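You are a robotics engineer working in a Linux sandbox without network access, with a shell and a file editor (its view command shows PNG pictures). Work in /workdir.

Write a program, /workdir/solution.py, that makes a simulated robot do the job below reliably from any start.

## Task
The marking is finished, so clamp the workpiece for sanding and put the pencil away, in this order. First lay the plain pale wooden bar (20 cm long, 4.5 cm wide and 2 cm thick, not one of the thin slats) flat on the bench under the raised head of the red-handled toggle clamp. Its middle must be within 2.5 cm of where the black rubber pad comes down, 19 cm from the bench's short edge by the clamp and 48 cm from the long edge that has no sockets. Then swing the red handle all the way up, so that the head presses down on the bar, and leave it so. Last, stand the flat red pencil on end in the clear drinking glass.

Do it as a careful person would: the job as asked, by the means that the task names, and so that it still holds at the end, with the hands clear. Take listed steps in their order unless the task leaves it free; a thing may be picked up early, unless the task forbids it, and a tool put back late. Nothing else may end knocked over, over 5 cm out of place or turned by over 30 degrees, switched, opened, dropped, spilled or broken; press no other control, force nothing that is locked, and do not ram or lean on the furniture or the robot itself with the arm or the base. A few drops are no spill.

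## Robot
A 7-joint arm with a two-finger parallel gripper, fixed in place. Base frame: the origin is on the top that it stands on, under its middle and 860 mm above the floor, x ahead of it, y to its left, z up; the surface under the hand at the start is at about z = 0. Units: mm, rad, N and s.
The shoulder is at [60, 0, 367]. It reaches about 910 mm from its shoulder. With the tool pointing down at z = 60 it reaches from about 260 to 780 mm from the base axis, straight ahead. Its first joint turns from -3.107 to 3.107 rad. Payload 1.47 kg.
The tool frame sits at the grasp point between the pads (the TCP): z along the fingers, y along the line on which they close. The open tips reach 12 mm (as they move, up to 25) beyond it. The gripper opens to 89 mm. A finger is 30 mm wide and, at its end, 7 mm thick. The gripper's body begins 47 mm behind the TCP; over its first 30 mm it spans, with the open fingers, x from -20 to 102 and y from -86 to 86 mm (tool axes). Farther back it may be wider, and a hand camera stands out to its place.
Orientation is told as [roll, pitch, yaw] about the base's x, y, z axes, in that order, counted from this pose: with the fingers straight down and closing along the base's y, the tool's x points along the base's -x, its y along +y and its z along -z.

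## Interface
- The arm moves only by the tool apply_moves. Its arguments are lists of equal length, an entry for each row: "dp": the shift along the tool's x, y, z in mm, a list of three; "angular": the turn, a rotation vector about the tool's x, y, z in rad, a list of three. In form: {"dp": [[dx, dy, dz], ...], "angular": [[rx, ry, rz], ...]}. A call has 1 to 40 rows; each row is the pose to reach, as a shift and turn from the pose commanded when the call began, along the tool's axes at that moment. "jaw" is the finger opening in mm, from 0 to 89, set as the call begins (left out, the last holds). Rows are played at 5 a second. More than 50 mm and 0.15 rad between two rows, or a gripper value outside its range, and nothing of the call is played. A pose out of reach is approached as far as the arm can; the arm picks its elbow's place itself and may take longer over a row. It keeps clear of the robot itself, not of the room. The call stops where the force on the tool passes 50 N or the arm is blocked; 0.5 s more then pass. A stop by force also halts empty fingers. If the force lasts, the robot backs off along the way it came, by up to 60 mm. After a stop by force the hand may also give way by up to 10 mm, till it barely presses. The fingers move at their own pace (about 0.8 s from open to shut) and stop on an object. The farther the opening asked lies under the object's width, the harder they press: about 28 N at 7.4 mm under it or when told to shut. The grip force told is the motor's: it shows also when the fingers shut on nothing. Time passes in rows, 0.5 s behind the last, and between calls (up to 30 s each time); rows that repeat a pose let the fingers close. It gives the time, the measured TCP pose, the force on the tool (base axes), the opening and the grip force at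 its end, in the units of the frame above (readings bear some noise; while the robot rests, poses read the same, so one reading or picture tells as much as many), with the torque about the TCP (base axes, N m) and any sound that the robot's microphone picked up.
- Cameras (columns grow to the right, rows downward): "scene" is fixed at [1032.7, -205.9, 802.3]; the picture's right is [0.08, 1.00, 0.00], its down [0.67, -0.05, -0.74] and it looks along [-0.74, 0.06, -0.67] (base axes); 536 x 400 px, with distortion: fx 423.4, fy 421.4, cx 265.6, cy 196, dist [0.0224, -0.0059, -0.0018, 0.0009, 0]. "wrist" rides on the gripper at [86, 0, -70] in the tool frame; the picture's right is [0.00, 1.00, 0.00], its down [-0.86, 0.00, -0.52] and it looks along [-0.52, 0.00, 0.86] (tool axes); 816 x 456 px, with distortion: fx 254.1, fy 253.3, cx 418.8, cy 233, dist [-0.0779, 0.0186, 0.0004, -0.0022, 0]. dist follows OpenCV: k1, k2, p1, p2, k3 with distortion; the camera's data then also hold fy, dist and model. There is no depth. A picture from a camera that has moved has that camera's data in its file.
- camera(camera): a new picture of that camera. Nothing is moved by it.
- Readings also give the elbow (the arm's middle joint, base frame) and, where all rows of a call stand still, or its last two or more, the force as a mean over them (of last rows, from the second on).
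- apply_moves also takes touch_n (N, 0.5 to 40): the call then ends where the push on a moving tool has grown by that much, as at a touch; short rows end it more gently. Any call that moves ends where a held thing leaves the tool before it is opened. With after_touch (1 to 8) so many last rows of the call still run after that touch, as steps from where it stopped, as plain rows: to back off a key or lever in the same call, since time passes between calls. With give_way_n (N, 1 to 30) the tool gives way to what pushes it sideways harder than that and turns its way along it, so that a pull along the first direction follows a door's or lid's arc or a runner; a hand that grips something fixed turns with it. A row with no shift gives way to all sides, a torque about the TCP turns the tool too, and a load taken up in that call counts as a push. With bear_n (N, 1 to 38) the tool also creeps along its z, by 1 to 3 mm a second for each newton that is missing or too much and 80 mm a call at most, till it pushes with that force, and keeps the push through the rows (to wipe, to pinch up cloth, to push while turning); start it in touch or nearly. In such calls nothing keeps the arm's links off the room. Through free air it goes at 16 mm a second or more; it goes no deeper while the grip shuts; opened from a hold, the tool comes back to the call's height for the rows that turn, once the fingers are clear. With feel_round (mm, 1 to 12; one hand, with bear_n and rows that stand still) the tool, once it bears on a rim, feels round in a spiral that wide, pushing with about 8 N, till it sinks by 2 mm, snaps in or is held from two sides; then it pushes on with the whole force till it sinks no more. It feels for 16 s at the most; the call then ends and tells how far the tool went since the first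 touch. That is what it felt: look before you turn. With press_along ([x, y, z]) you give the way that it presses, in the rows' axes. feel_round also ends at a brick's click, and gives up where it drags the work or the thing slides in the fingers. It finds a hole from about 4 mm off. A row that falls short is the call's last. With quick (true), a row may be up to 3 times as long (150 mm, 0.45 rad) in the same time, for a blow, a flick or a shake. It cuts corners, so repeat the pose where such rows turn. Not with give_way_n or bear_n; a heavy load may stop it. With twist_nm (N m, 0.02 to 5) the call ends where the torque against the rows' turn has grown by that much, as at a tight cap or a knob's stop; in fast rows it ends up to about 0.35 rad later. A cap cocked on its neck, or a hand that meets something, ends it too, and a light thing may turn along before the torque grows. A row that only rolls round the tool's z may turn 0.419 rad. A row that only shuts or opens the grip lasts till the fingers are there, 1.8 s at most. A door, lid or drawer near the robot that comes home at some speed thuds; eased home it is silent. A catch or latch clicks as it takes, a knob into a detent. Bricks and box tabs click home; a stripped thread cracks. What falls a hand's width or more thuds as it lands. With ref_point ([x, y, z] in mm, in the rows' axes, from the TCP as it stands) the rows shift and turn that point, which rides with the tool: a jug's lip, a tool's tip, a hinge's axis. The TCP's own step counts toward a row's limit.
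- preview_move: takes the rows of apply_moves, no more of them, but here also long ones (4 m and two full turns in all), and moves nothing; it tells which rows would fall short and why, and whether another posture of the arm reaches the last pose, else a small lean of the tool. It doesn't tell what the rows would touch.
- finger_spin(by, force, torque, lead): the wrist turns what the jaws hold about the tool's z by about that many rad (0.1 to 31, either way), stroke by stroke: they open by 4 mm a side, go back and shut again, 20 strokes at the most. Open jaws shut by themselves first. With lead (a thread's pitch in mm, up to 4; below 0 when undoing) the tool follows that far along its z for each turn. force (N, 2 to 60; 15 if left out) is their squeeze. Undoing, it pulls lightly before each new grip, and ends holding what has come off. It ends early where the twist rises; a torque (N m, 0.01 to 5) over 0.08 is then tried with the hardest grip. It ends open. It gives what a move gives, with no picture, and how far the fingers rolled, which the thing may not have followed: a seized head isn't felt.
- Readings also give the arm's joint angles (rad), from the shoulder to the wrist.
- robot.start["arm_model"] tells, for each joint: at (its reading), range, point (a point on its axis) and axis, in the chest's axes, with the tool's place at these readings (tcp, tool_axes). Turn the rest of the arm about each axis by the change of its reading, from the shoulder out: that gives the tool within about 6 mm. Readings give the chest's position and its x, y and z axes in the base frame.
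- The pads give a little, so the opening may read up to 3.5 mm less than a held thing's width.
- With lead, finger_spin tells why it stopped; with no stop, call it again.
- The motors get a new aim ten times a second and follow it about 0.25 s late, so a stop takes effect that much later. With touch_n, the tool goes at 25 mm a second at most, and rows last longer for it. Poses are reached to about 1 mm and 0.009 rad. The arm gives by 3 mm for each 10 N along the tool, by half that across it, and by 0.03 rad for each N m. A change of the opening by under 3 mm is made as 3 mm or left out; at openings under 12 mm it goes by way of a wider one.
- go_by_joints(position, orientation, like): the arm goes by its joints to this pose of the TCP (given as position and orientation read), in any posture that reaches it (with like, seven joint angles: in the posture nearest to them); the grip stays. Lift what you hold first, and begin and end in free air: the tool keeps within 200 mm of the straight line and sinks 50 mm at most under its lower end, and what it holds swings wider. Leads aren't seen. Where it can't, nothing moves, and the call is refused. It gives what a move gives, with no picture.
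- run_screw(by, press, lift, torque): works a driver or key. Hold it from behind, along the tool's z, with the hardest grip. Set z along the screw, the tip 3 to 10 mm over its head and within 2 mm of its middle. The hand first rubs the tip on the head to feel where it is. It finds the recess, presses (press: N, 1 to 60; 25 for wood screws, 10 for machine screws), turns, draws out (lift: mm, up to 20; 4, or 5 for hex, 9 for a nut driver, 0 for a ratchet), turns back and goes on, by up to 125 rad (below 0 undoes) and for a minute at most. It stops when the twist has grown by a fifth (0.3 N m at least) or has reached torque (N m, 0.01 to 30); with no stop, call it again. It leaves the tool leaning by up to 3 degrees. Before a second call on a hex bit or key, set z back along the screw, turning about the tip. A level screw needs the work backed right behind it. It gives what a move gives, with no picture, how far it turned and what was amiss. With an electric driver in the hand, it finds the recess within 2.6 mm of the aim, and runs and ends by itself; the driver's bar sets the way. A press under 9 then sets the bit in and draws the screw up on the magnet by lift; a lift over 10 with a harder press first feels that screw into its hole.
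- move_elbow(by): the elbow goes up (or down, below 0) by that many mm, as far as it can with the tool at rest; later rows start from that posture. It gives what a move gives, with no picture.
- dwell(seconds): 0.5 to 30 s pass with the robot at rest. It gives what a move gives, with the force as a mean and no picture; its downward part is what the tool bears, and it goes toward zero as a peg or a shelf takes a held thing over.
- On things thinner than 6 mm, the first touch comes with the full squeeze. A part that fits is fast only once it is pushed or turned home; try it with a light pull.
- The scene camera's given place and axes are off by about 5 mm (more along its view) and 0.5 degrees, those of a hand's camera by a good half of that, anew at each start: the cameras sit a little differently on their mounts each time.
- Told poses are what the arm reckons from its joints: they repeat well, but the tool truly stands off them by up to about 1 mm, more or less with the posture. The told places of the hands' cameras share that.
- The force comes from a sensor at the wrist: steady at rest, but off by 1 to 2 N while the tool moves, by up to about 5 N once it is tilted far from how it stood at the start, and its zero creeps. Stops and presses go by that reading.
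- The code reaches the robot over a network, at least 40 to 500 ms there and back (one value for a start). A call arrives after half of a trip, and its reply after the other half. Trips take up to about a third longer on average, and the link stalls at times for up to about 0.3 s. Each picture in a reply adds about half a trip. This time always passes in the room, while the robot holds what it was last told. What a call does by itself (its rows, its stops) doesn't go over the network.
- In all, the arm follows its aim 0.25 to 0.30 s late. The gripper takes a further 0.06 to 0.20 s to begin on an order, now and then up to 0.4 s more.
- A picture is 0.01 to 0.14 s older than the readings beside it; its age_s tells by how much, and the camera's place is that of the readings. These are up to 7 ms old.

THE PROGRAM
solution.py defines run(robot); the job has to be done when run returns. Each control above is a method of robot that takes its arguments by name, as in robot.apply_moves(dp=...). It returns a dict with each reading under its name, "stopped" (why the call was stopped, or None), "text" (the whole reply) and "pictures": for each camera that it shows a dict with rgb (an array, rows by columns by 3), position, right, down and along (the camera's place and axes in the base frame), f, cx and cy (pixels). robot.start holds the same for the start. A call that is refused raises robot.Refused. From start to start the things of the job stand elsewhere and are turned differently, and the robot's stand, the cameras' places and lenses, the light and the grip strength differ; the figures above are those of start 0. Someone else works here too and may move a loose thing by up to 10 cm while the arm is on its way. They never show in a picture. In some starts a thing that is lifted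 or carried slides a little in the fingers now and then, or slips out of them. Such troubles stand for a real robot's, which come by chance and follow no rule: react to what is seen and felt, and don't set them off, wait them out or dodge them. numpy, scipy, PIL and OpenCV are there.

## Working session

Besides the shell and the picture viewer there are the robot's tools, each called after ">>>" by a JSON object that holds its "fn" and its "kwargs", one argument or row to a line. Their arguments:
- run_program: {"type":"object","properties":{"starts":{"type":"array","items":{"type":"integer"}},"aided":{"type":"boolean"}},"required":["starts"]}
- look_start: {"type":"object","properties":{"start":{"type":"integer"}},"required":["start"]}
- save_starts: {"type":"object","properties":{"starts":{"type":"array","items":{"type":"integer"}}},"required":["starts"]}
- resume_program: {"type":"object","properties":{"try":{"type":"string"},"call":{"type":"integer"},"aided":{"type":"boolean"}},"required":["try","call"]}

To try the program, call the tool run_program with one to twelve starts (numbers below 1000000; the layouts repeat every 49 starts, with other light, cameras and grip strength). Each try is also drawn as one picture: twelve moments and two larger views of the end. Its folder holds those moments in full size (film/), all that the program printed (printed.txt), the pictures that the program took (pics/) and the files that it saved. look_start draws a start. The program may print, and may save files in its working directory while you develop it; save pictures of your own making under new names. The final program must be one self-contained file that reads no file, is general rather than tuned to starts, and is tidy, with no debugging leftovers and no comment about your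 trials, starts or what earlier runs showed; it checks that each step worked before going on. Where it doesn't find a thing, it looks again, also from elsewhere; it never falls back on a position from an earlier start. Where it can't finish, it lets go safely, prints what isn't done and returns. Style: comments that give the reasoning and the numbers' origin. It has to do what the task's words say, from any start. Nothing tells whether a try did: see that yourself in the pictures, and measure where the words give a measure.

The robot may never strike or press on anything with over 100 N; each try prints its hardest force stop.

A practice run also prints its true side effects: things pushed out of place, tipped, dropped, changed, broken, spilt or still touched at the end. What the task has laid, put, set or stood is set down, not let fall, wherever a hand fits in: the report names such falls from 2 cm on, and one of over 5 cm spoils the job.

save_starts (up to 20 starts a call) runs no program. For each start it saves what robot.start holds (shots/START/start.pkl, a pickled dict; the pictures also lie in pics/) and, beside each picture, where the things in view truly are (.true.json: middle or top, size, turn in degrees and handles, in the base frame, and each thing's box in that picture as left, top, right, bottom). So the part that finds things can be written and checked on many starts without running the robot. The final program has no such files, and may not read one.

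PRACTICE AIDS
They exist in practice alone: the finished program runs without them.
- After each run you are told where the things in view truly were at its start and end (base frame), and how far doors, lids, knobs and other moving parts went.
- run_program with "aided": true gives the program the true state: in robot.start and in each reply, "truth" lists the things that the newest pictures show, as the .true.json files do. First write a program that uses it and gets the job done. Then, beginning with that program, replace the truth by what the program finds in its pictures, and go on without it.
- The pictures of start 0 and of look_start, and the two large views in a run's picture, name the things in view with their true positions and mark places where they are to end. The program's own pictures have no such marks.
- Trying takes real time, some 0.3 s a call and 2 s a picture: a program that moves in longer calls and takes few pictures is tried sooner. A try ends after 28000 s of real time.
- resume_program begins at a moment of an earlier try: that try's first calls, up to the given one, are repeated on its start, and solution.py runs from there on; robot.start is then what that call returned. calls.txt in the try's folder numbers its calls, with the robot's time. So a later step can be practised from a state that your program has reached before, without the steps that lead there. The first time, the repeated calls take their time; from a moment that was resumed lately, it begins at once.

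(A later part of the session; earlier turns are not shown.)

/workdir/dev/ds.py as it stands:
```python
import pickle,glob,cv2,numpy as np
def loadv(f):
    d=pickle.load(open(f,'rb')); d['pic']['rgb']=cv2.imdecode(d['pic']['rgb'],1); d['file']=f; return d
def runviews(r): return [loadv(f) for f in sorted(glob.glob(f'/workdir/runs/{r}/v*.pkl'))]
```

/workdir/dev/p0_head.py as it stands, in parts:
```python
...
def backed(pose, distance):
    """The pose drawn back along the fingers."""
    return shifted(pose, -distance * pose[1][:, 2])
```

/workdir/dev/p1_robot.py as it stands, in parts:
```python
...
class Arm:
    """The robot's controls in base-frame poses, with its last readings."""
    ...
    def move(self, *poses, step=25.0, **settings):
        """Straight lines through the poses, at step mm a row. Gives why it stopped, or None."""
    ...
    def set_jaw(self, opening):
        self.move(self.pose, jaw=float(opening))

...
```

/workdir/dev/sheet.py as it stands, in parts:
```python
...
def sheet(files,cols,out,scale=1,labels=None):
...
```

>>> {"fn": "run_program", "kwargs": {
  "starts": [1,3,4,6,7,18,19,24,28,32],
  "aided": true
}}

```text
start 1: the program ran to its end; ended at 158 s after 105 calls; force stops 0; side effects: none; picture: runs/008_start1/film.png
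truly, at the start (base frame, mm): burnt-ended scribe strip middle [472.0, 184.0, 10.0], turned -135.0 degrees; toggle clamp lever middle [751.0, 182.0, 80.0], turned to -0.0 degrees (shut 0.0, open 55.0); carpenter pencil middle [508.0, 525.0, 4.0], turned -60.0 degrees; tumbler middle [320.0, 277.0, 46.0], turned -111.0 degrees; countertop template strip middle [392.0, 173.0, 3.0], turned -135.0 degrees
truly, at the end (base frame, mm): burnt-ended scribe strip middle [680.0, 254.0, 9.0], turned -136.0 degrees; fitter's bench top top [113.0, -255.0, 0.0], turned -135.0 degrees; toggle clamp lever middle [723.0, 210.0, 83.0], turned to 54.1 degrees (shut 0.0, open 55.0); carpenter pencil middle [299.0, 255.0, 83.0], turned -131.0 degrees; tumbler middle [320.0, 277.0, 46.0], turned -111.0 degrees; countertop template strip middle [392.0, 173.0, 3.0], turned -135.0 degrees; screwdriver bit middle [180.0, -61.0, 19.0], turned to 0.0 degrees (shut 0.0, open 360.0)
truly, parts that move: toggle clamp lever turns from 0 (shut) to 55 (open) degrees: -0 at the start, -0 to 54.1 on the way, 54.1 at the end; outlet test button slides from 0 (shut) to 3 (open) mm: -0 at the start, -0 to -0 on the way, -0 at the end; outlet reset button slides from 0 (shut) to 3 (open) mm: -0 at the start, -0 to -0 on the way, -0 at the end; glue gun switch slides from 0 (shut) to 12 (open) mm: 0 at the start, 0 to 0 on the way, 0 at the end; hot glue gun trigger turns from 0 (shut) to 18 (open) degrees: -0 at the start, -0 to -0 on the way, -0 at the end; glue gun pack release button slides from 0 (shut) to 3 (open) mm: -0 at the start, -0 to -0 on the way, -0 at the end; sander pack release button slides from 0 (shut) to 3 (open) mm: -0 at the start, -0 to -0 on the way, -0 at the end; sander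 switch slides from 0 (shut) to 14 (open) mm: 0 at the start, 0 to 0 on the way, 0 at the end
take_pencil: the pencil isn't where it was
{'name': 'carpenter pencil', 'centre': [299.0, 255.0, 83.0], 'size': [145.0, 14.0, 7.0], 'yaw': -131.0, 'tilt': 77, 'foot_top_z': [12.0, 155.0]}
The job is done.
cpu 9

start 3: the program ran to its end; ended at 202 s after 107 calls; force stops 0; side effects: none; picture: runs/008_start3/film.png
truly, at the start (base frame, mm): burnt-ended scribe strip middle [347.0, 169.0, 10.0], turned 135.0 degrees; fitter's bench top top [-255.0, 240.0, 0.0], turned 135.0 degrees; toggle clamp lever middle [182.0, -398.0, 80.0], turned to -0.0 degrees (shut 0.0, open 55.0); carpenter pencil middle [506.0, -9.0, 4.0], turned -112.0 degrees; tumbler middle [62.0, 326.0, 46.0], turned -118.0 degrees
truly, at the end (base frame, mm): burnt-ended scribe strip middle [256.0, -325.0, 9.0], turned 135.0 degrees; fitter's bench top top [-255.0, 240.0, 0.0], turned 135.0 degrees; toggle clamp lever middle [210.0, -369.0, 83.0], turned to 54.1 degrees (shut 0.0, open 55.0); carpenter pencil middle [51.0, 314.0, 72.0], turned 54.0 degrees; tumbler middle [62.0, 326.0, 46.0], turned -118.0 degrees; countertop template strip middle [141.0, 169.0, 3.0], turned 135.0 degrees; screwdriver direction switch middle [-117.0, 213.0, 42.0], slid to 8.0 (shut 0.0, open 16.0); push-start screwdriver middle [-152.0, 233.0, 19.0], turned -38.0 degrees; screwdriver cell middle [-237.0, 289.0, 19.0], turned -33.0 degrees
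truly, parts that move: toggle clamp lever turns from 0 (shut) to 55 (open) degrees: -0 at the start, -0 to 54.1 on the way, 54.1 at the end; cordless drill trigger turns from 0 (shut) to 18 (open) degrees: -0 at the start, -0 to -0 on the way, -0 at the end; screwdriver direction switch slides from 0 (shut) to 16 (open) mm: 8 at the start, 8 to 8 on the way, 8 at the end; left cleat screw slides from 0 (shut) to 17 (open) mm: 0 at the start, 0 to 0 on the way, 0 at the end; middle cleat screw slides from 0 (shut) to 17 (open) mm: 0 at the start, 0 to 0 on the way, 0 at the end; screwdriver bit turns from 0 (shut) to 360 (open) degrees: 0 at the start, 0 to 0 on the way, 0 at the end
lay_bar: the bar isn't where it was
{'name': 'carpenter pencil', 'centre': [51.0, 314.0, 72.0], 'size': [145.0, 14.0, 7.0], 'yaw': 54.0, 'tilt': 53, 'foot_top_z': [12.0, 132.0]}
The job is done.
cpu 14

start 4: the program ran to its end; ended at 159 s after 94 calls; force stops 0; side effects: none; picture: runs/008_start4/film.png
truly, at the start (base frame, mm): burnt-ended scribe strip middle [238.0, -402.0, 10.0], turned 180.0 degrees; toggle clamp lever middle [510.0, -453.0, 80.0], turned to -0.0 degrees (shut 0.0, open 55.0); carpenter pencil middle [442.0, -45.0, 4.0], turned -59.0 degrees; tumbler middle [57.0, -357.0, 46.0], turned -169.0 degrees
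truly, at the end (base frame, mm): burnt-ended scribe strip middle [511.0, -350.0, 9.0], turned -180.0 degrees; fitter's bench top top [-250.0, -310.0, 0.0], turned 180.0 degrees; toggle clamp lever middle [510.0, -413.0, 83.0], turned to 54.1 degrees (shut 0.0, open 55.0); carpenter pencil middle [39.0, -333.0, 83.0], turned 123.0 degrees; tumbler middle [57.0, -357.0, 46.0], turned -169.0 degrees; glue gun switch middle [-46.0, -581.0, 211.0], slid to 0.0 (shut 0.0, open 12.0); hot glue gun trigger middle [-69.0, -535.0, 146.0], turned to -0.0 degrees (shut 0.0, open 18.0); hot glue gun middle [-59.0, -562.0, 130.0], turned -160.0 degrees; countertop template strip middle [80.0, -263.0, 3.0], turned 180.0 degrees; left cleat screw middle [-140.0, -359.0, 46.0], slid to 0.0 (shut 0.0, open 17.0); screwdriver bit middle [-66.0, -220.0, 19.0], turned to 0.0 degrees (shut 0.0, open 360.0); battery pack middle [-60.0, -560.0, 25.0], turned -160.0 degrees; outlet reset button middle [116.0, -657.0, 68.0], slid to -0.0 (shut 0.0, open 3.0); outlet test button middle [144.0, -657.0, 68.0], slid to -0.0 (shut 0.0, open 3.0); screwdriver direction switch middle [-133.0, -232.0, 42.0], slid to 8.0 (shut 0.0, open 16.0); charger cord middle [181.0, -595.0, 12.0]
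truly, parts that move: toggle clamp lever turns from 0 (shut) to 55 (open) degrees: -0 at the start, -0 to 54.1 on the way, 54.1 at the end; glue gun switch slides from 0 (shut) to 12 (open) mm: 0 at the start, 0 to 0 on the way, 0 at the end; outlet test button slides from 0 (shut) to 3 (open) mm: -0 at the start, -0 to -0 on the way, -0 at the end; screwdriver bit turns from 0 (shut) to 360 (open) degrees: 0 at the start, 0 to 0 on the way, 0 at the end; outlet reset button slides from 0 (shut) to 3 (open) mm: -0 at the start, -0 to -0 on the way, -0 at the end; glue gun pack release button slides from 0 (shut) to 3 (open) mm: -0 at the start, -0 to -0 on the way, -0 at the end; left cleat screw slides from 0 (shut) to 17 (open) mm: 0 at the start, 0 to 0 on the way, 0 at the end; screwdriver direction switch slides from 0 (shut) to 16 (open) mm: 8 at the start, 8 to 8 on the way, 8 at the end
{'name': 'carpenter pencil', 'centre': [39.0, -333.0, 83.0], 'size': [145.0, 14.0, 7.0], 'yaw': 123.0, 'tilt': 73, 'foot_top_z': [12.0, 153.0]}
The job is done.
cpu 6

start 6: the program ran to its end; ended at 194 s after 127 calls; force stops 0; side effects: none; picture: runs/008_start6/film.png
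truly, at the start (base frame, mm): burnt-ended scribe strip middle [457.0, 258.0, 10.0], turned -135.0 degrees; fitter's bench top top [184.0, -184.0, 0.0], turned -135.0 degrees; toggle clamp lever middle [822.0, 253.0, 80.0], turned to -0.0 degrees (shut 0.0, open 55.0); carpenter pencil middle [440.0, 426.0, 4.0], turned -29.0 degrees; tumbler middle [215.0, 184.0, 46.0], turned -134.0 degrees; countertop template strip middle [408.0, 59.0, 3.0], turned -135.0 degrees
truly, at the end (base frame, mm): burnt-ended scribe strip middle [749.0, 327.0, 9.0], turned -135.0 degrees; fitter's bench top top [184.0, -184.0, 0.0], turned -135.0 degrees; toggle clamp lever middle [794.0, 281.0, 83.0], turned to 54.1 degrees (shut 0.0, open 55.0); carpenter pencil middle [210.0, 154.0, 83.0], turned 81.0 degrees; tumbler middle [215.0, 184.0, 46.0], turned -134.0 degrees; screwdriver bit middle [250.0, 10.0, 19.0], turned to 0.0 degrees (shut 0.0, open 360.0); screwdriver direction switch middle [212.0, -46.0, 42.0], slid to 8.0 (shut 0.0, open 16.0); countertop template strip middle [408.0, 59.0, 3.0], turned -135.0 degrees; push-start screwdriver middle [191.0, -81.0, 19.0], turned 52.0 degrees; left cleat screw middle [296.0, -141.0, 46.0], slid to 0.0 (shut 0.0, open 17.0)
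truly, parts that move: toggle clamp lever turns from 0 (shut) to 55 (open) degrees: -0 at the start, -0 to 54.1 on the way, 54.1 at the end; screwdriver bit turns from 0 (shut) to 360 (open) degrees: 0 at the start, 0 to 0 on the way, 0 at the end; glue gun switch slides from 0 (shut) to 12 (open) mm: 0 at the start, 0 to 0 on the way, 0 at the end; outlet reset button slides from 0 (shut) to 3 (open) mm: -0 at the start, -0 to -0 on the way, -0 at the end; screwdriver direction switch slides from 0 (shut) to 16 (open) mm: 8 at the start, 8 to 8 on the way, 8 at the end; outlet test button slides from 0 (shut) to 3 (open) mm: -0 at the start, -0 to -0 on the way, -0 at the end; hot glue gun trigger turns from 0 (shut) to 18 (open) degrees: -0 at the start, -0 to -0 on the way, -0 at the end; left cleat screw slides from 0 (shut) to 17 (open) mm: 0 at the start, 0 to 0 on the way, 0 at the end
lay_bar: stopped in row 2: the held thing left the tool; the commanded pose is now the measured one
take_pencil: a finger met something beside the pencil
{'name': 'carpenter pencil', 'centre': [210.0, 154.0, 83.0], 'size': [145.0, 14.0, 7.0], 'yaw': 81.0, 'tilt': 75, 'foot_top_z': [12.0, 154.0]}
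The job is done.
cpu 12

start 7: the program ran to its end; ended at 146 s after 94 calls; force stops 0; side effects: none; picture: runs/008_start7/film.png
truly, at the start (base frame, mm): burnt-ended scribe strip middle [361.0, 345.0, 10.0], turned -90.0 degrees; fitter's bench top top [260.0, -200.0, 0.0], turned -90.0 degrees; toggle clamp lever middle [403.0, 560.0, 80.0], turned to -0.0 degrees (shut 0.0, open 55.0); carpenter pencil middle [121.0, 452.0, 4.0], turned 72.0 degrees; tumbler middle [142.0, 275.0, 46.0], turned 8.0 degrees
truly, at the end (base frame, mm): burnt-ended scribe strip middle [301.0, 561.0, 9.0], turned -90.0 degrees; fitter's bench top top [260.0, -200.0, 0.0], turned -90.0 degrees; toggle clamp lever middle [363.0, 560.0, 83.0], turned to 54.0 degrees (shut 0.0, open 55.0); carpenter pencil middle [152.0, 263.0, 72.0], turned 130.0 degrees; tumbler middle [142.0, 275.0, 46.0], turned 8.0 degrees; countertop template strip middle [281.0, 130.0, 3.0], turned -90.0 degrees; screwdriver bit middle [170.0, -16.0, 19.0], turned to 0.0 degrees (shut 0.0, open 360.0)
truly, parts that move: toggle clamp lever turns from 0 (shut) to 55 (open) degrees: -0 at the start, -0 to 54.1 on the way, 54 at the end; glue gun switch slides from 0 (shut) to 12 (open) mm: 0 at the start, 0 to 0 on the way, 0 at the end; hot glue gun trigger turns from 0 (shut) to 18 (open) degrees: -0 at the start, -0 to -0 on the way, -0 at the end; outlet test button slides from 0 (shut) to 3 (open) mm: -0 at the start, -0 to -0 on the way, -0 at the end; outlet reset button slides from 0 (shut) to 3 (open) mm: -0 at the start, -0 to -0 on the way, -0 at the end; glue gun pack release button slides from 0 (shut) to 3 (open) mm: -0 at the start, -0 to -0 on the way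, -0 at the end; sander pack release button slides from 0 (shut) to 3 (open) mm: -0 at the start, -0 to -0 on the way, -0 at the end; left cleat screw slides from 0 (shut) to 17 (open) mm: 0 at the start, 0 to 0 on the way, 0 at the end
  #80 stand_pencil/begin/travel go_by_joints REFUSED it found no way there; nothing moved
{'name': 'carpenter pencil', 'centre': [152.0, 263.0, 72.0], 'size': [145.0, 14.0, 7.0], 'yaw': 130.0, 'tilt': 52, 'foot_top_z': [12.0, 131.0]}
The job is done.
cpu 8

start 18: the program ran to its end; ended at 284 s after 158 calls; force stops 0; side effects: none; picture: runs/008_start18/film.png
truly, at the start (base frame, mm): burnt-ended scribe strip middle [328.0, 116.0, 10.0], turned -45.0 degrees; toggle clamp lever middle [313.0, 256.0, 80.0], turned to -0.0 degrees (shut 0.0, open 55.0); carpenter pencil middle [222.0, -225.0, 4.0], turned 171.0 degrees; tumbler middle [434.0, -269.0, 46.0], turned 56.0 degrees; short drawer pull middle [387.0, 404.0, 10.0], turned 45.0 degrees; short drawer pull middle [358.0, 433.0, 10.0], turned 45.0 degrees; pull tray middle [353.0, 439.0, 20.0], turned 45.0 degrees; short drawer pull middle [331.0, 462.0, 10.0], turned 45.0 degrees; battery charger middle [544.0, 234.0, 24.0], turned -45.0 degrees
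truly, at the end (base frame, mm): burnt-ended scribe strip middle [268.0, 188.0, 9.0], turned -45.0 degrees; toggle clamp lever middle [285.0, 228.0, 83.0], turned to 54.1 degrees (shut 0.0, open 55.0); carpenter pencil middle [222.0, -225.0, 4.0], turned 171.0 degrees; tumbler middle [434.0, -269.0, 46.0], turned 56.0 degrees; short drawer pull middle [387.0, 404.0, 10.0], turned 45.0 degrees; battery charger middle [544.0, 234.0, 24.0], turned -45.0 degrees; short drawer pull middle [358.0, 433.0, 10.0], turned 45.0 degrees; pull tray middle [353.0, 439.0, 20.0], turned 45.0 degrees; short drawer pull middle [331.0, 462.0, 10.0], turned 45.0 degrees; charger cord middle [646.0, 125.0, 12.0]; outlet test button middle [716.0, 142.0, 68.0], slid to -0.0 (shut 0.0, open 3.0); charger plug middle [710.0, 116.0, 38.0], turned -45.0 degrees; outlet reset button middle [736.0, 122.0, 68.0], slid to -0.0 (shut 0.0, open 3.0)
truly, parts that move: toggle clamp lever turns from 0 (shut) to 55 (open) degrees: -0 at the start, -0 to 54.2 on the way, 54.1 at the end; outlet test button slides from 0 (shut) to 3 (open) mm: -0 at the start, -0 to -0 on the way, -0 at the end; outlet reset button slides from 0 (shut) to 3 (open) mm: -0 at the start, -0 to -0 on the way, -0 at the end; hot glue gun trigger turns from 0 (shut) to 18 (open) degrees: -0 at the start, -0 to -0 on the way, -0 at the end; screwdriver bit turns from 0 (shut) to 360 (open) degrees: 0 at the start, 0 to 0 on the way, 0 at the end; screwdriver direction switch slides from 0 (shut) to 16 (open) mm: 8 at the start, 8 to 8 on the way, 8 at the end; left cleat screw slides from 0 (shut) to 17 (open) mm: 0 at the start, 0 to 0 on the way, 0 at the end
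lay_bar: stopped in row 11: the held thing left the tool; the commanded pose is now the measured one
Giving up: open_clamp didn't succeed in 8 attempts
Not done: laying the bar under the clamp, standing the pencil in the glass
cpu 15

start 19: the program ran to its end; ended at 162 s after 92 calls; force stops 0; side effects: none; picture: runs/008_start19/film.png
truly, at the start (base frame, mm): burnt-ended scribe strip middle [289.0, -337.0, 10.0], turned 135.0 degrees; toggle clamp lever middle [182.0, -751.0, 80.0], turned to -0.0 degrees (shut 0.0, open 55.0); carpenter pencil middle [440.0, -319.0, 4.0], turned -19.0 degrees; tumbler middle [328.0, -214.0, 46.0], turned -68.0 degrees; glue gun switch middle [-302.0, -449.0, 211.0], slid to 0.0 (shut 0.0, open 12.0); hot glue gun trigger middle [-286.0, -401.0, 146.0], turned to -0.0 degrees (shut 0.0, open 18.0); hot glue gun middle [-298.0, -427.0, 130.0], turned 155.0 degrees; outlet test button middle [-221.0, -637.0, 68.0], slid to -0.0 (shut 0.0, open 3.0); outlet reset button middle [-241.0, -617.0, 68.0], slid to -0.0 (shut 0.0, open 3.0); charger cord middle [-151.0, -619.0, 12.0]; charger plug middle [-215.0, -611.0, 38.0], turned 135.0 degrees; battery charger middle [-50.0, -728.0, 24.0], turned 135.0 degrees; countertop template strip middle [138.0, -357.0, 3.0], turned 135.0 degrees; battery pack middle [-297.0, -424.0, 25.0], turned 155.0 degrees; screwdriver bit middle [-61.0, -180.0, 19.0], turned to 0.0 degrees (shut 0.0, open 360.0)
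truly, at the end (base frame, mm): burnt-ended scribe strip middle [255.0, -679.0, 9.0], turned -45.0 degrees; fitter's bench top top [-255.0, -113.0, 0.0], turned 135.0 degrees; carpenter pencil middle [317.0, -203.0, 72.0], turned 137.0 degrees; tumbler middle [328.0, -214.0, 46.0], turned -68.0 degrees; countertop template strip middle [138.0, -357.0, 3.0], turned 135.0 degrees
truly, parts that move: toggle clamp lever turns from 0 (shut) to 55 (open) degrees: -0 at the start, -0 to 54.1 on the way, 54.1 at the end; glue gun switch slides from 0 (shut) to 12 (open) mm: 0 at the start, 0 to 0 on the way, 0 at the end; hot glue gun trigger turns from 0 (shut) to 18 (open) degrees: -0 at the start, -0 to -0 on the way, -0 at the end; outlet test button slides from 0 (shut) to 3 (open) mm: -0 at the start, -0 to -0 on the way, -0 at the end; outlet reset button slides from 0 (shut) to 3 (open) mm: -0 at the start, -0 to -0 on the way, -0 at the end; screwdriver bit turns from 0 (shut) to 360 (open) degrees: 0 at the start, 0 to 0 on the way, 0 at the end
{'name': 'carpenter pencil', 'centre': [317.0, -203.0, 72.0], 'size': [145.0, 14.0, 7.0], 'yaw': 137.0, 'tilt': 53, 'foot_top_z': [12.0, 132.0]}
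The job is done.
cpu 6

start 24: the program ran to its end; ended at 132 s after 91 calls; force stops 0; side effects: none; picture: runs/008_start24/film.png
truly, at the start (base frame, mm): burnt-ended scribe strip middle [401.0, 155.0, 10.0], turned -45.0 degrees; toggle clamp lever middle [348.0, 292.0, 80.0], turned to -0.0 degrees (shut 0.0, open 55.0); carpenter pencil middle [263.0, -83.0, 4.0], turned 136.0 degrees; tumbler middle [341.0, -370.0, 46.0], turned 61.0 degrees; short drawer pull middle [422.0, 439.0, 10.0], turned 45.0 degrees; short drawer pull middle [394.0, 469.0, 10.0], turned 45.0 degrees; pull tray middle [389.0, 474.0, 20.0], turned 45.0 degrees; short drawer pull middle [366.0, 497.0, 10.0], turned 45.0 degrees; battery charger middle [580.0, 269.0, 24.0], turned -45.0 degrees
truly, at the end (base frame, mm): burnt-ended scribe strip middle [275.0, 220.0, 9.0], turned -45.0 degrees; toggle clamp lever middle [320.0, 264.0, 83.0], turned to 54.1 degrees (shut 0.0, open 55.0); carpenter pencil middle [313.0, -380.0, 83.0], turned 18.0 degrees; tumbler middle [341.0, -370.0, 46.0], turned 61.0 degrees; screwdriver bit middle [591.0, -280.0, 19.0], turned to 0.0 degrees (shut 0.0, open 360.0); countertop template strip middle [518.0, -147.0, 3.0], turned -45.0 degrees
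truly, parts that move: toggle clamp lever turns from 0 (shut) to 55 (open) degrees: -0 at the start, -0 to 54.2 on the way, 54.1 at the end; hot glue gun trigger turns from 0 (shut) to 18 (open) degrees: -0 at the start, -0 to -0 on the way, -0 at the end; screwdriver bit turns from 0 (shut) to 360 (open) degrees: 0 at the start, 0 to 0 on the way, 0 at the end; screwdriver direction switch slides from 0 (shut) to 16 (open) mm: 8 at the start, 8 to 8 on the way, 8 at the end; left cleat screw slides from 0 (shut) to 17 (open) mm: 0 at the start, 0 to 0 on the way, 0 at the end; outlet test button slides from 0 (shut) to 3 (open) mm: -0 at the start, -0 to -0 on the way, -0 at the end; outlet reset button slides from 0 (shut) to 3 (open) mm: -0 at the start, -0 to -0 on the way, -0 at the end
{'name': 'carpenter pencil', 'centre': [313.0, -380.0, 83.0], 'size': [145.0, 14.0, 7.0], 'yaw': 18.0, 'tilt': 75, 'foot_top_z': [12.0, 154.0]}
The job is done.
cpu 7

start 28: the program ran to its end; ended at 188 s after 113 calls; force stops 0; side effects: none; picture: runs/008_start28/film.png
truly, at the start (base frame, mm): burnt-ended scribe strip middle [324.0, 110.0, 10.0], turned -45.0 degrees; fitter's bench top top [714.0, -346.0, 0.0], turned -45.0 degrees; toggle clamp lever middle [277.0, 292.0, 80.0], turned to -0.0 degrees (shut 0.0, open 55.0); carpenter pencil middle [273.0, -168.0, 4.0], turned 145.0 degrees; tumbler middle [497.0, -407.0, 46.0], turned 93.0 degrees; battery charger middle [509.0, 269.0, 24.0], turned -45.0 degrees
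truly, at the end (base frame, mm): burnt-ended scribe strip middle [206.0, 219.0, 9.0], turned -45.0 degrees; fitter's bench top top [714.0, -346.0, 0.0], turned -45.0 degrees; toggle clamp lever middle [249.0, 264.0, 83.0], turned to 54.1 degrees (shut 0.0, open 55.0); carpenter pencil middle [507.0, -419.0, 71.0], turned 131.0 degrees; tumbler middle [497.0, -407.0, 46.0], turned 93.0 degrees; screwdriver direction switch middle [577.0, -319.0, 42.0], slid to 8.0 (shut 0.0, open 16.0); screwdriver bit middle [521.0, -280.0, 19.0], turned to 0.0 degrees (shut 0.0, open 360.0); push-start screwdriver middle [612.0, -339.0, 19.0], turned 142.0 degrees; left cleat screw middle [671.0, -234.0, 46.0], slid to 0.0 (shut 0.0, open 17.0); screwdriver cell middle [697.0, -394.0, 19.0], turned 147.0 degrees; middle cleat screw middle [746.0, -314.0, 46.0], slid to 0.0 (shut 0.0, open 17.0); countertop template strip middle [463.0, -131.0, 3.0], turned -45.0 degrees; island cleat middle [746.0, -314.0, 19.0], turned -47.0 degrees; spare sanding plate middle [746.0, -505.0, 2.0], turned -38.0 degrees; sander pack release button middle [850.0, -238.0, 128.0], slid to -0.0 (shut 0.0, open 3.0); right cleat screw middle [821.0, -395.0, 29.0], slid to 17.2 (shut 0.0, open 17.0)
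truly, parts that move: toggle clamp lever turns from 0 (shut) to 55 (open) degrees: -0 at the start, -0 to 54.2 on the way, 54.1 at the end; outlet test button slides from 0 (shut) to 3 (open) mm: -0 at the start, -0 to -0 on the way, -0 at the end; outlet reset button slides from 0 (shut) to 3 (open) mm: -0 at the start, -0 to -0 on the way, -0 at the end; hot glue gun trigger turns from 0 (shut) to 18 (open) degrees: -0 at the start, -0 to -0 on the way, -0 at the end; glue gun switch slides from 0 (shut) to 12 (open) mm: 0 at the start, 0 to 0 on the way, 0 at the end; screwdriver direction switch slides from 0 (shut) to 16 (open) mm: 8 at the start, 8 to 8 on the way, 8 at the end; screwdriver bit turns from 0 (shut) to 360 (open) degrees: 0 at the start, 0 to 0 on the way, 0 at the end; left cleat screw slides from 0 (shut) to 17 (open) mm: 0 at the start, 0 to 0 on the way, 0 at the end
lay_bar: stopped in row 4: the held thing left the tool; the commanded pose is now the measured one
{'name': 'carpenter pencil', 'centre': [507.0, -419.0, 71.0], 'size': [145.0, 14.0, 7.0], 'yaw': 131.0, 'tilt': 52, 'foot_top_z': [12.0, 130.0]}
The job is done.
cpu 7

start 32: the program ran to its end; ended at 187 s after 129 calls; force stops 0; side effects: none; picture: runs/008_start32/film.png
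truly, at the start (base frame, mm): burnt-ended scribe strip middle [316.0, 227.0, 10.0], turned -135.0 degrees; fitter's bench top top [42.0, -325.0, 0.0], turned -135.0 degrees; toggle clamp lever middle [681.0, 111.0, 80.0], turned to -0.0 degrees (shut 0.0, open 55.0); carpenter pencil middle [223.0, 357.0, 4.0], turned 3.0 degrees; tumbler middle [116.0, 287.0, 46.0], turned -72.0 degrees; countertop template strip middle [281.0, 62.0, 3.0], turned -135.0 degrees
truly, at the end (base frame, mm): burnt-ended scribe strip middle [610.0, 184.0, 9.0], turned -135.0 degrees; fitter's bench top top [42.0, -325.0, 0.0], turned -135.0 degrees; toggle clamp lever middle [652.0, 140.0, 83.0], turned to 54.0 degrees (shut 0.0, open 55.0); carpenter pencil middle [105.0, 276.0, 72.0], turned -140.0 degrees; tumbler middle [116.0, 287.0, 46.0], turned -72.0 degrees; countertop template strip middle [281.0, 62.0, 3.0], turned -135.0 degrees
truly, parts that move: toggle clamp lever turns from 0 (shut) to 55 (open) degrees: -0 at the start, -0 to 54.1 on the way, 54 at the end; glue gun switch slides from 0 (shut) to 12 (open) mm: 0 at the start, 0 to 0 on the way, 0 at the end; outlet test button slides from 0 (shut) to 3 (open) mm: -0 at the start, -0 to -0 on the way, -0 at the end; hot glue gun trigger turns from 0 (shut) to 18 (open) degrees: -0 at the start, -0 to -0 on the way, -0 at the end; outlet reset button slides from 0 (shut) to 3 (open) mm: -0 at the start, -0 to -0 on the way, -0 at the end; glue gun pack release button slides from 0 (shut) to 3 (open) mm: -0 at the start, -0 to -0 on the way, -0 at the end; sander pack release button slides from 0 (shut) to 3 (open) mm: -0 at the start, -0 to -0 on the way, -0 at the end; sander switch slides from 0 (shut) to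 14 (open) mm: 0 at the start, 0 to 0 on the way, 0 at the end
lay_bar: the bar isn't where it was
lay_bar: stopped in row 17: the held thing left the tool; the commanded pose is now the measured one
{'name': 'carpenter pencil', 'centre': [105.0, 276.0, 72.0], 'size': [145.0, 14.0, 7.0], 'yaw': -140.0, 'tilt': 52, 'foot_top_z': [12.0, 131.0]}
The job is done.
cpu 12
```

```bash
cd /workdir/dev; grep -v travel ../runs/008_start18/log.txt | sed -n 14,62p | cut -c1-190; python -c "
from ds import *; from sheet import sheet; from common import *
ims=[];lab=[]
for r in ['008_start%d'%s for s in (1,3,4,6,7,19,24,28,32)]+['007_start22','007_start25','007_start15']:
    V=runviews(r); v=[v for v in V if v['stack'].endswith('inspect_glass/look')][-1]
    ims.append(v['pic']['rgb'][:330,290:550,::-1].copy()); lab.append(r[9:]+' '+str(v['truth'][NAMES['pen']]['tilt']))
sheet(ims,6,'a.png',1.15,lab)
V=runviews('008_start18')
for v in V[10:]: print(v['stack'][-40:],v['truth'][NAMES['bar']]['centre'],v['truth'][NAMES['cl']]['now'])
"
```

```text
  #30 lay_bar/pick/look PIC v010 wrist
  #31 lay_bar/pick apply t=41.3 p=[370.1, 74.2, 64.9] F=[0.2, 0.2, -0.1] w=64.8 q=[0.4, 0.2, -0.1, 2.8, 0.2, 0.1, 0.9]  
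  #32 lay_bar/pick/look PIC v011 wrist
  #33 lay_bar/pick apply t=42.9 p=[370.6, 73.0, 47.4] F=[-0.1, -0.1, 0.1] w=64.8 q=[0.3, 0.3, -0.1, 2.7, 0.2, 0.1, 0.9]  
  #34 lay_bar/pick/feel_down apply t=46.9 p=[371.0, 73.7, 20.2] F=[0.0, -0.1, 0.5] w=64.8 q=[0.3, 0.4, 0.0, 2.7, 0.2, -0.0, 0.8]  stopped in row 16: the force on the tool changed by as much 
  #35 lay_bar/pick apply t=47.9 p=[370.2, 73.8, 24.6] F=[0.3, -0.1, -0.4] w=64.8 q=[0.3, 0.4, -0.0, 2.7, 0.2, 0.0, 0.8]  
  #36 lay_bar/pick/set_jaw apply t=49.8 p=[370.4, 73.9, 24.7] F=[0.3, 0.1, 0.0] w=44.8 q=[0.3, 0.4, -0.0, 2.7, 0.2, 0.0, 0.8]  
  #37 lay_bar apply t=51.4 p=[370.6, 72.9, 42.7] F=[0.4, 0.2, -1.5] w=44.8 q=[0.3, 0.3, -0.1, 2.7, 0.2, 0.1, 0.8]  
  #38 lay_bar apply t=58.3 p=[288.2, 137.0, 44.0] F=[0.2, 0.0, 0.0] w=0.0 q=[0.5, 0.3, 0.1, 2.9, 0.4, -0.0, 1.0]  stopped in row 11: the held thing left the tool; the commanded pose is
  #39 lay_bar/put_down/set_jaw apply t=59.7 p=[288.2, 137.0, 44.0] F=[0.0, 0.0, -0.3] w=34.0 q=[0.5, 0.3, 0.1, 2.9, 0.4, -0.0, 1.0]  
lay_bar: stopped in row 11: the held thing left the tool; the commanded pose is now the measured one
  #41 recover/back_off apply t=62.4 p=[287.2, 136.9, 154.6] F=[0.3, -0.4, -0.5] w=34.0 q=[0.8, -0.3, -0.3, 3.0, -0.2, 0.5, 1.4]  
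  #42 shut_clamp/swing_handle/set_jaw apply t=63.6 p=[287.4, 136.9, 154.4] F=[0.1, -0.2, -0.4] w=50.0 q=[0.8, -0.3, -0.3, 3.0, -0.2, 0.5, 1.4]  
  #46 shut_clamp/swing_handle apply t=71.1 p=[366.6, 310.0, 144.0] F=[-0.2, -0.5, -0.3] w=50.0 q=[0.8, 0.4, -0.0, 2.0, 0.0, 1.1, 0.0]  
  #47 shut_clamp/swing_handle apply t=73.5 p=[356.6, 301.4, 107.0] F=[-0.1, -0.3, -0.2] w=50.0 q=[0.8, 0.5, -0.0, 2.1, 0.0, 0.9, 0.0]  
  #48 shut_clamp/swing_handle/set_jaw apply t=74.9 p=[357.3, 300.5, 106.7] F=[0.3, -0.5, -0.1] w=18.1 q=[0.8, 0.5, -0.0, 2.1, 0.0, 0.9, 0.0]  
  #49 shut_clamp/swing_handle apply t=79.0 p=[305.8, 249.2, 149.7] F=[18.7, 14.9, -16.4] w=18.1 q=[0.8, -0.0, 0.0, 2.6, -0.0, 0.6, 0.0]  
  #50 shut_clamp/swing_handle/set_jaw apply t=80.7 p=[305.9, 249.4, 149.7] F=[0.1, -0.3, -0.2] w=49.6 q=[0.8, -0.0, 0.0, 2.6, -0.0, 0.6, 0.0]  
  #51 shut_clamp/swing_handle apply t=82.8 p=[301.6, 246.5, 229.3] F=[0.1, -0.2, -0.1] w=49.6 q=[0.8, -0.2, 0.0, 2.6, 0.0, 0.9, 0.0]  
  #54 shut_clamp/swing_handle/inspect_clamp/look_down_on/look PIC v012 wrist
  #55 open_clamp/swing_handle/set_jaw apply t=88.9 p=[331.9, 186.9, 230.0] F=[-0.1, -0.1, -0.1] w=49.6 q=[0.5, -0.2, -0.0, 2.6, 0.3, 1.0, -2.3]  
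  #59 open_clamp/swing_handle apply t=96.2 p=[301.5, 245.3, 189.7] F=[0.1, -0.4, -0.1] w=49.6 q=[0.7, -0.1, 0.1, 2.6, 0.0, 0.8, -0.0]  
  #60 open_clamp/swing_handle apply t=98.5 p=[298.6, 241.9, 150.1] F=[0.0, -0.1, 0.0] w=49.6 q=[0.7, -0.0, 0.1, 2.6, -0.0, 0.6, 0.0]  
  #61 open_clamp/swing_handle/set_jaw apply t=100.2 p=[298.5, 242.1, 150.3] F=[-0.3, 0.3, 0.0] w=18.1 q=[0.7, -0.0, 0.1, 2.6, -0.0, 0.6, 0.0]  
  #62 open_clamp/swing_handle apply t=102.9 p=[336.3, 281.0, 133.3] F=[0.2, 0.1, 0.0] w=0.0 q=[0.7, 0.3, 0.1, 2.3, -0.0, 0.8, 0.0]  stopped in row 10: the held thing left the tool; the comma
  #63 open_clamp/swing_handle/set_jaw apply t=104.5 p=[336.5, 281.0, 133.1] F=[-0.1, -0.2, -0.1] w=50.4 q=[0.7, 0.3, 0.1, 2.3, -0.0, 0.8, 0.0]  
  #64 open_clamp/swing_handle apply t=106.4 p=[350.1, 296.0, 210.6] F=[-0.1, 0.1, -0.1] w=50.4 q=[0.7, 0.2, 0.1, 2.2, -0.0, 1.1, 0.0]  
  #67 open_clamp/swing_handle/inspect_clamp/look_down_on/look PIC v013 wrist
  #68 open_clamp/swing_handle/set_jaw apply t=112.8 p=[275.7, 284.6, 230.4] F=[0.4, -0.2, -0.1] w=50.4 q=[0.8, -0.1, 0.2, 2.4, -0.2, 1.0, 2.7]  
  #72 open_clamp/swing_handle apply t=120.6 p=[300.9, 245.4, 189.2] F=[-0.1, -0.2, -0.4] w=50.4 q=[0.9, -0.1, -0.1, 2.6, -0.0, 0.8, 0.0]  
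  #73 open_clamp/swing_handle apply t=123.0 p=[299.0, 242.9, 150.6] F=[0.0, -0.1, 0.0] w=50.4 q=[0.9, -0.0, -0.1, 2.6, -0.0, 0.6, 0.0]  
  #74 open_clamp/swing_handle/set_jaw apply t=124.6 p=[299.1, 242.6, 150.5] F=[0.7, -0.9, -0.1] w=18.1 q=[0.9, -0.0, -0.1, 2.6, -0.0, 0.6, 0.0]  
  #75 open_clamp/swing_handle apply t=127.1 p=[336.5, 280.9, 134.6] F=[0.3, -0.1, 0.1] w=0.0 q=[0.8, 0.3, -0.1, 2.3, 0.0, 0.8, -0.0]  stopped in row 10: the held thing left the tool; the com
  #76 open_clamp/swing_handle/set_jaw apply t=128.5 p=[336.9, 281.1, 134.8] F=[0.2, -0.2, -0.1] w=49.6 q=[0.8, 0.3, -0.1, 2.3, 0.0, 0.8, -0.0]  
  #77 open_clamp/swing_handle apply t=130.5 p=[350.4, 294.6, 211.9] F=[0.2, -0.2, -0.1] w=49.6 q=[0.8, 0.2, -0.0, 2.2, 0.0, 1.1, -0.0]  
  #80 open_clamp/swing_handle/inspect_clamp/look_down_on/look PIC v014 wrist
  #81 open_clamp/swing_handle/set_jaw apply t=137.0 p=[340.9, 219.0, 230.2] F=[0.0, -0.1, -0.2] w=49.6 q=[0.6, -0.1, -0.1, 2.4, 0.2, 1.0, -2.7]  
  #85 open_clamp/swing_handle apply t=144.9 p=[301.7, 245.8, 189.7] F=[0.3, 0.0, -0.1] w=49.6 q=[0.7, -0.1, 0.1, 2.6, 0.0, 0.8, -0.0]  
  #86 open_clamp/swing_handle apply t=147.4 p=[298.9, 242.5, 151.1] F=[0.1, -0.1, 0.1] w=49.6 q=[0.7, -0.0, 0.1, 2.6, 0.0, 0.6, 0.0]  
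  #87 open_clamp/swing_handle/set_jaw apply t=148.8 p=[299.2, 242.5, 150.1] F=[2.0, 2.3, 0.0] w=18.1 q=[0.7, -0.0, 0.1, 2.6, 0.0, 0.6, 0.0]  
  #88 open_clamp/swing_handle apply t=151.5 p=[336.5, 281.0, 133.5] F=[0.1, -0.1, -0.1] w=0.0 q=[0.7, 0.3, 0.1, 2.3, -0.0, 0.8, 0.0]  stopped in row 10: the held thing left the tool; the com
  #89 open_clamp/swing_handle/set_jaw apply t=153.1 p=[336.5, 281.0, 133.4] F=[0.1, 0.0, -0.1] w=49.6 q=[0.7, 0.3, 0.1, 2.3, -0.0, 0.8, 0.0]  
  #90 open_clamp/swing_handle apply t=155.1 p=[350.6, 295.1, 211.5] F=[-0.1, -0.3, 0.0] w=49.6 q=[0.7, 0.2, 0.1, 2.2, -0.0, 1.1, 0.0]  
  #93 open_clamp/swing_handle/inspect_clamp/look_down_on/look PIC v015 wrist
  #94 open_clamp/swing_handle/set_jaw apply t=161.6 p=[340.9, 219.2, 230.4] F=[0.0, 0.1, 0.0] w=49.6 q=[0.5, -0.1, 0.1, 2.4, 0.2, 1.0, -2.7]  
  #98 open_clamp/swing_handle apply t=169.3 p=[300.8, 245.3, 189.6] F=[0.4, 0.1, 0.0] w=49.6 q=[0.6, -0.1, 0.2, 2.6, 0.0, 0.8, -0.0]  
  #99 open_clamp/swing_handle apply t=171.7 p=[299.0, 243.0, 150.2] F=[0.0, 0.2, -0.2] w=49.6 q=[0.6, -0.0, 0.2, 2.6, 0.0, 0.6, 0.0]  
  #100 open_clamp/swing_handle/set_jaw apply t=173.3 p=[299.3, 242.7, 150.4] F=[1.7, -1.4, 0.5] w=18.1 q=[0.6, -0.0, 0.2, 2.6, 0.0, 0.6, 0.0]  
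  #101 open_clamp/swing_handle apply t=175.9 p=[336.5, 280.9, 133.7] F=[0.3, 0.1, -0.3] w=0.0 q=[0.6, 0.3, 0.2, 2.3, -0.1, 0.8, 0.0]  stopped in row 10: the held thing left the tool; the com
lay_bar/pick/look [328.0, 116.0, 10.0] -0.0
lay_bar/pick/look [328.0, 116.0, 10.0] -0.0
g_handle/inspect_clamp/look_down_on/look [267.0, 186.0, 9.0] 54.1
g_handle/inspect_clamp/look_down_on/look [267.0, 186.0, 9.0] 54.0
g_handle/inspect_clamp/look_down_on/look [267.0, 187.0, 9.0] 54.0
g_handle/inspect_clamp/look_down_on/look [267.0, 187.0, 9.0] 54.0
g_handle/inspect_clamp/look_down_on/look [268.0, 187.0, 9.0] 54.0
g_handle/inspect_clamp/look_down_on/look [268.0, 187.0, 9.0] 54.1
g_handle/inspect_clamp/look_down_on/look [268.0, 187.0, 9.0] 54.1
g_handle/inspect_clamp/look_down_on/look [268.0, 188.0, 9.0] 54.1
g_handle/inspect_clamp/look_down_on/look [268.0, 188.0, 9.0] 54.1
```

View /workdir/dev/a.png

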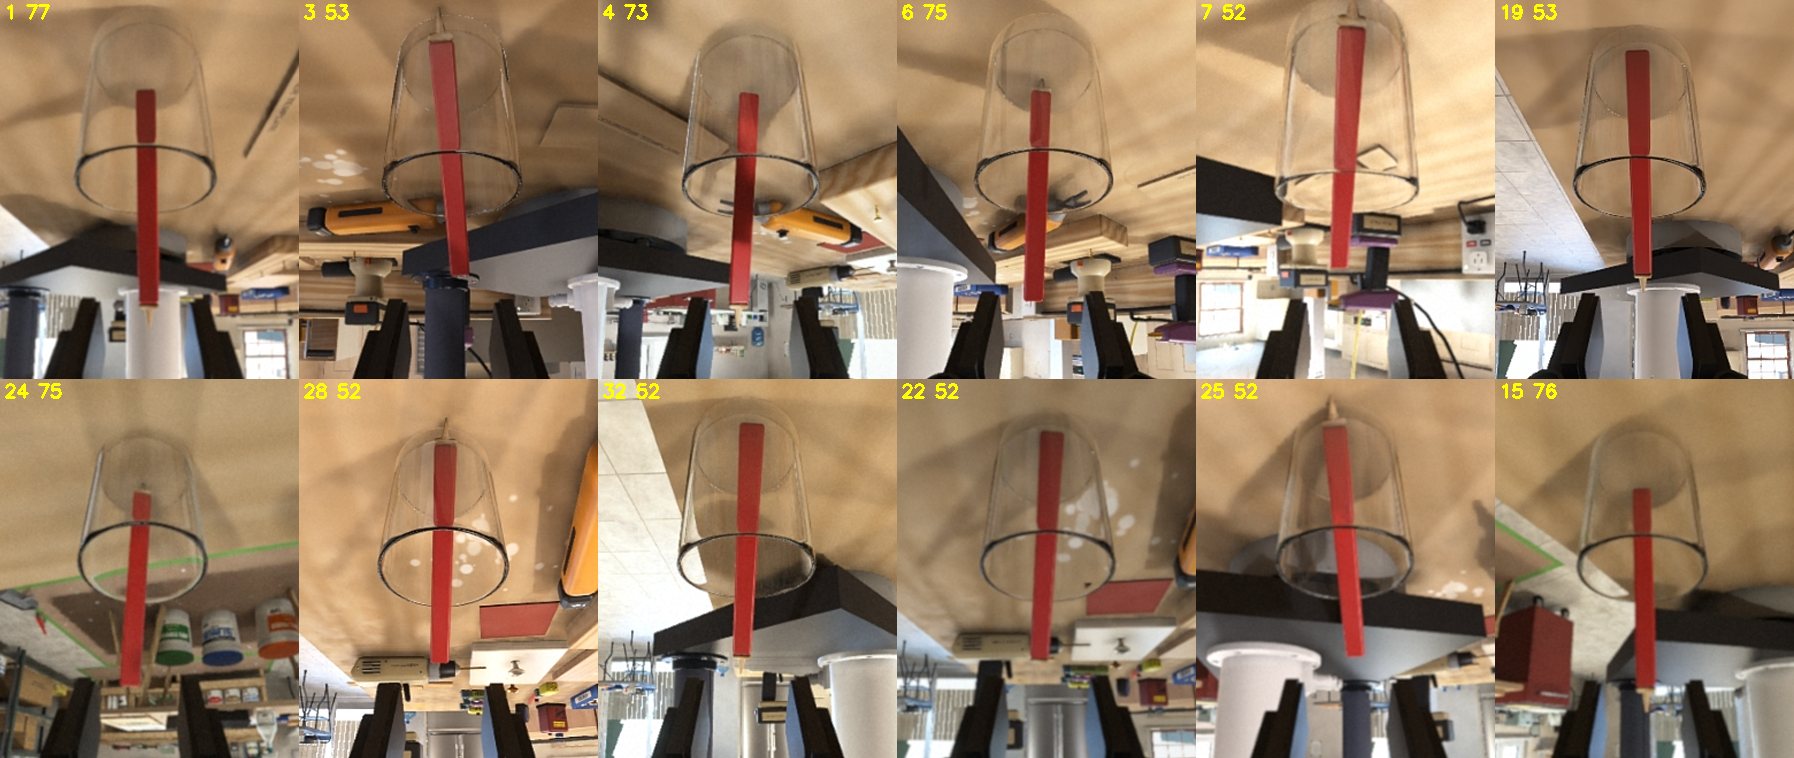

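```bash
cd /workdir/dev; for s in 19 28 7 1; do echo $s; grep -E "stand_pencil(/feel_down|/set_jaw| apply|/look)" ../runs/008_start$s/log.txt | cut -c1-150; done; head -5 ../runs/008_start19/calls.txt | cut -c1-200; sed -n 80,86p ../runs/008_start19/calls.txt | cut -c1-160
```

```text
19
  #83 stand_pencil/look PIC v019 wrist
  #84 stand_pencil apply t=139.2 p=[326.0, -212.7, 242.4] F=[-0.2, -0.7, 0.3] w=13.9 q=[-0.7, 0.4, -0.1, 1.9, 0.1, 1.7, 0.0]  
  #85 stand_pencil/feel_down apply t=148.0 p=[325.5, -212.3, 163.0] F=[-0.1, -0.7, -0.1] w=13.9 q=[-0.7, 0.5, -0.1, 1.9, 0.1, 1.5, 0.0]  
  #86 stand_pencil/feel_down apply t=151.8 p=[326.2, -212.6, 137.1] F=[-0.4, -0.7, 0.7] w=13.9 q=[-0.7, 0.6, -0.1, 1.9, 0.1, 1.5, 0.0]  stopped in row
  #87 stand_pencil/set_jaw apply t=153.2 p=[326.2, -212.6, 137.0] F=[-0.3, -0.7, 0.3] w=34.1 q=[-0.7, 0.6, -0.1, 1.9, 0.1, 1.5, 0.0]  
  #88 stand_pencil apply t=155.8 p=[362.3, -249.0, 185.1] F=[-0.1, -0.6, 0.0] w=34.1 q=[-0.7, 0.6, -0.1, 1.7, 0.1, 1.7, 0.0]  
28
  #104 stand_pencil/look PIC v024 wrist
  #105 stand_pencil apply t=166.3 p=[500.8, -410.5, 247.9] F=[1.5, 0.3, 0.4] w=14.0 q=[-0.2, 0.3, -0.4, 2.2, 0.8, 0.0, 2.5]  
  #106 stand_pencil/feel_down apply t=175.1 p=[500.5, -411.0, 168.0] F=[1.2, 0.2, 0.1] w=14.0 q=[-0.8, 0.5, 0.2, 2.1, 0.9, -0.2, 2.3]  
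  #107 stand_pencil/feel_down apply t=179.2 p=[501.6, -411.0, 141.8] F=[1.2, 0.5, 0.8] w=14.0 q=[-0.9, 0.6, 0.3, 2.1, 0.8, -0.3, 2.3]  stopped in row 
  #108 stand_pencil/set_jaw apply t=180.6 p=[501.6, -411.0, 141.8] F=[1.3, 0.5, 0.2] w=34.0 q=[-0.9, 0.6, 0.3, 2.1, 0.8, -0.3, 2.3]  
  #109 stand_pencil apply t=183.2 p=[470.1, -381.0, 196.9] F=[1.0, 0.5, -0.2] w=34.0 q=[-0.9, 0.3, 0.3, 2.3, 0.9, -0.2, 2.3]  
7
  #85 stand_pencil/look PIC v019 wrist
  #86 stand_pencil apply t=124.7 p=[144.2, 273.2, 237.5] F=[0.7, 1.7, 1.3] w=13.9 q=[1.6, 0.2, 0.2, 2.3, -0.5, 1.6, -0.4]  
  #87 stand_pencil/feel_down apply t=133.3 p=[143.8, 273.2, 157.6] F=[0.9, 1.6, 1.8] w=13.9 q=[1.6, 0.4, 0.2, 2.3, -0.6, 1.4, -0.3]  
  #88 stand_pencil/feel_down apply t=137.0 p=[144.7, 272.9, 133.9] F=[0.8, 1.4, 1.9] w=13.9 q=[1.5, 0.4, 0.1, 2.3, -0.6, 1.4, -0.2]  stopped in row 14
  #89 stand_pencil/set_jaw apply t=138.2 p=[144.7, 272.8, 133.8] F=[0.6, 1.6, 1.5] w=34.1 q=[1.5, 0.4, 0.1, 2.3, -0.6, 1.4, -0.2]  
  #90 stand_pencil apply t=140.7 p=[102.8, 314.9, 172.7] F=[0.8, 1.8, 1.3] w=34.1 q=[1.6, 0.4, 0.2, 2.1, -0.5, 1.5, -0.3]  
1
  #95 stand_pencil/look PIC v023 wrist
  #96 stand_pencil apply t=136.9 p=[317.3, 274.9, 242.3] F=[-0.4, -0.2, 0.6] w=14.0 q=[0.7, 0.5, 0.1, 1.7, -0.0, 1.8, 0.0]  
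  #97 stand_pencil/feel_down apply t=145.6 p=[318.1, 275.2, 163.7] F=[-0.3, -0.5, 0.8] w=14.0 q=[0.7, 0.6, 0.1, 1.8, -0.0, 1.6, 0.0]  
  #98 stand_pencil/feel_down apply t=149.1 p=[317.0, 274.9, 138.2] F=[-0.3, -0.5, 1.3] w=14.0 q=[0.7, 0.7, 0.1, 1.8, -0.0, 1.5, 0.1]  stopped in row 1
  #99 stand_pencil/set_jaw apply t=150.4 p=[317.0, 274.9, 138.2] F=[-0.2, -0.3, 0.7] w=34.0 q=[0.7, 0.7, 0.1, 1.8, -0.0, 1.5, 0.1]  
  #100 stand_pencil apply t=153.0 p=[353.3, 311.6, 186.5] F=[-0.4, -0.4, 0.5] w=34.0 q=[0.7, 0.7, 0.1, 1.5, -0.0, 1.8, 0.1]  
1 0.9 s apply_moves
2 2.9 s go_by_joints
3 4.8 s go_by_joints
4 5.1 s camera
5 5.5 s camera
80 135.8 s go_by_joints
81 137.4 s go_by_joints
82 137.6 s preview_move
83 137.8 s camera
84 139.2 s apply_moves
85 148.0 s apply_moves
86 151.8 s apply_moves
```

```bash
cd /workdir/dev; cat > x_rel.py <<'E'

def run(robot):
    a=Arm(robot)
    def show(tag):
        o=robot.camera(camera='wrist'); t=[t for t in o['truth'] if t['name']=='carpenter pencil'][0]
        print(tag,t['centre'],t['tilt'],t['foot_top_z'],a.pose[0],a.force,a.opening)
    show('touch')
    a.set_jaw(18); show('18')
    a.set_jaw(24); show('24')
    a.set_jaw(34); show('34')
    a.move(backed(a.pose,70),step=8.); show('back')
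    robot.dwell(seconds=20); show('later')
E
cat p0_head.py p1_robot.py x_rel.py > ../solution.py
```

```text
(no output)
```

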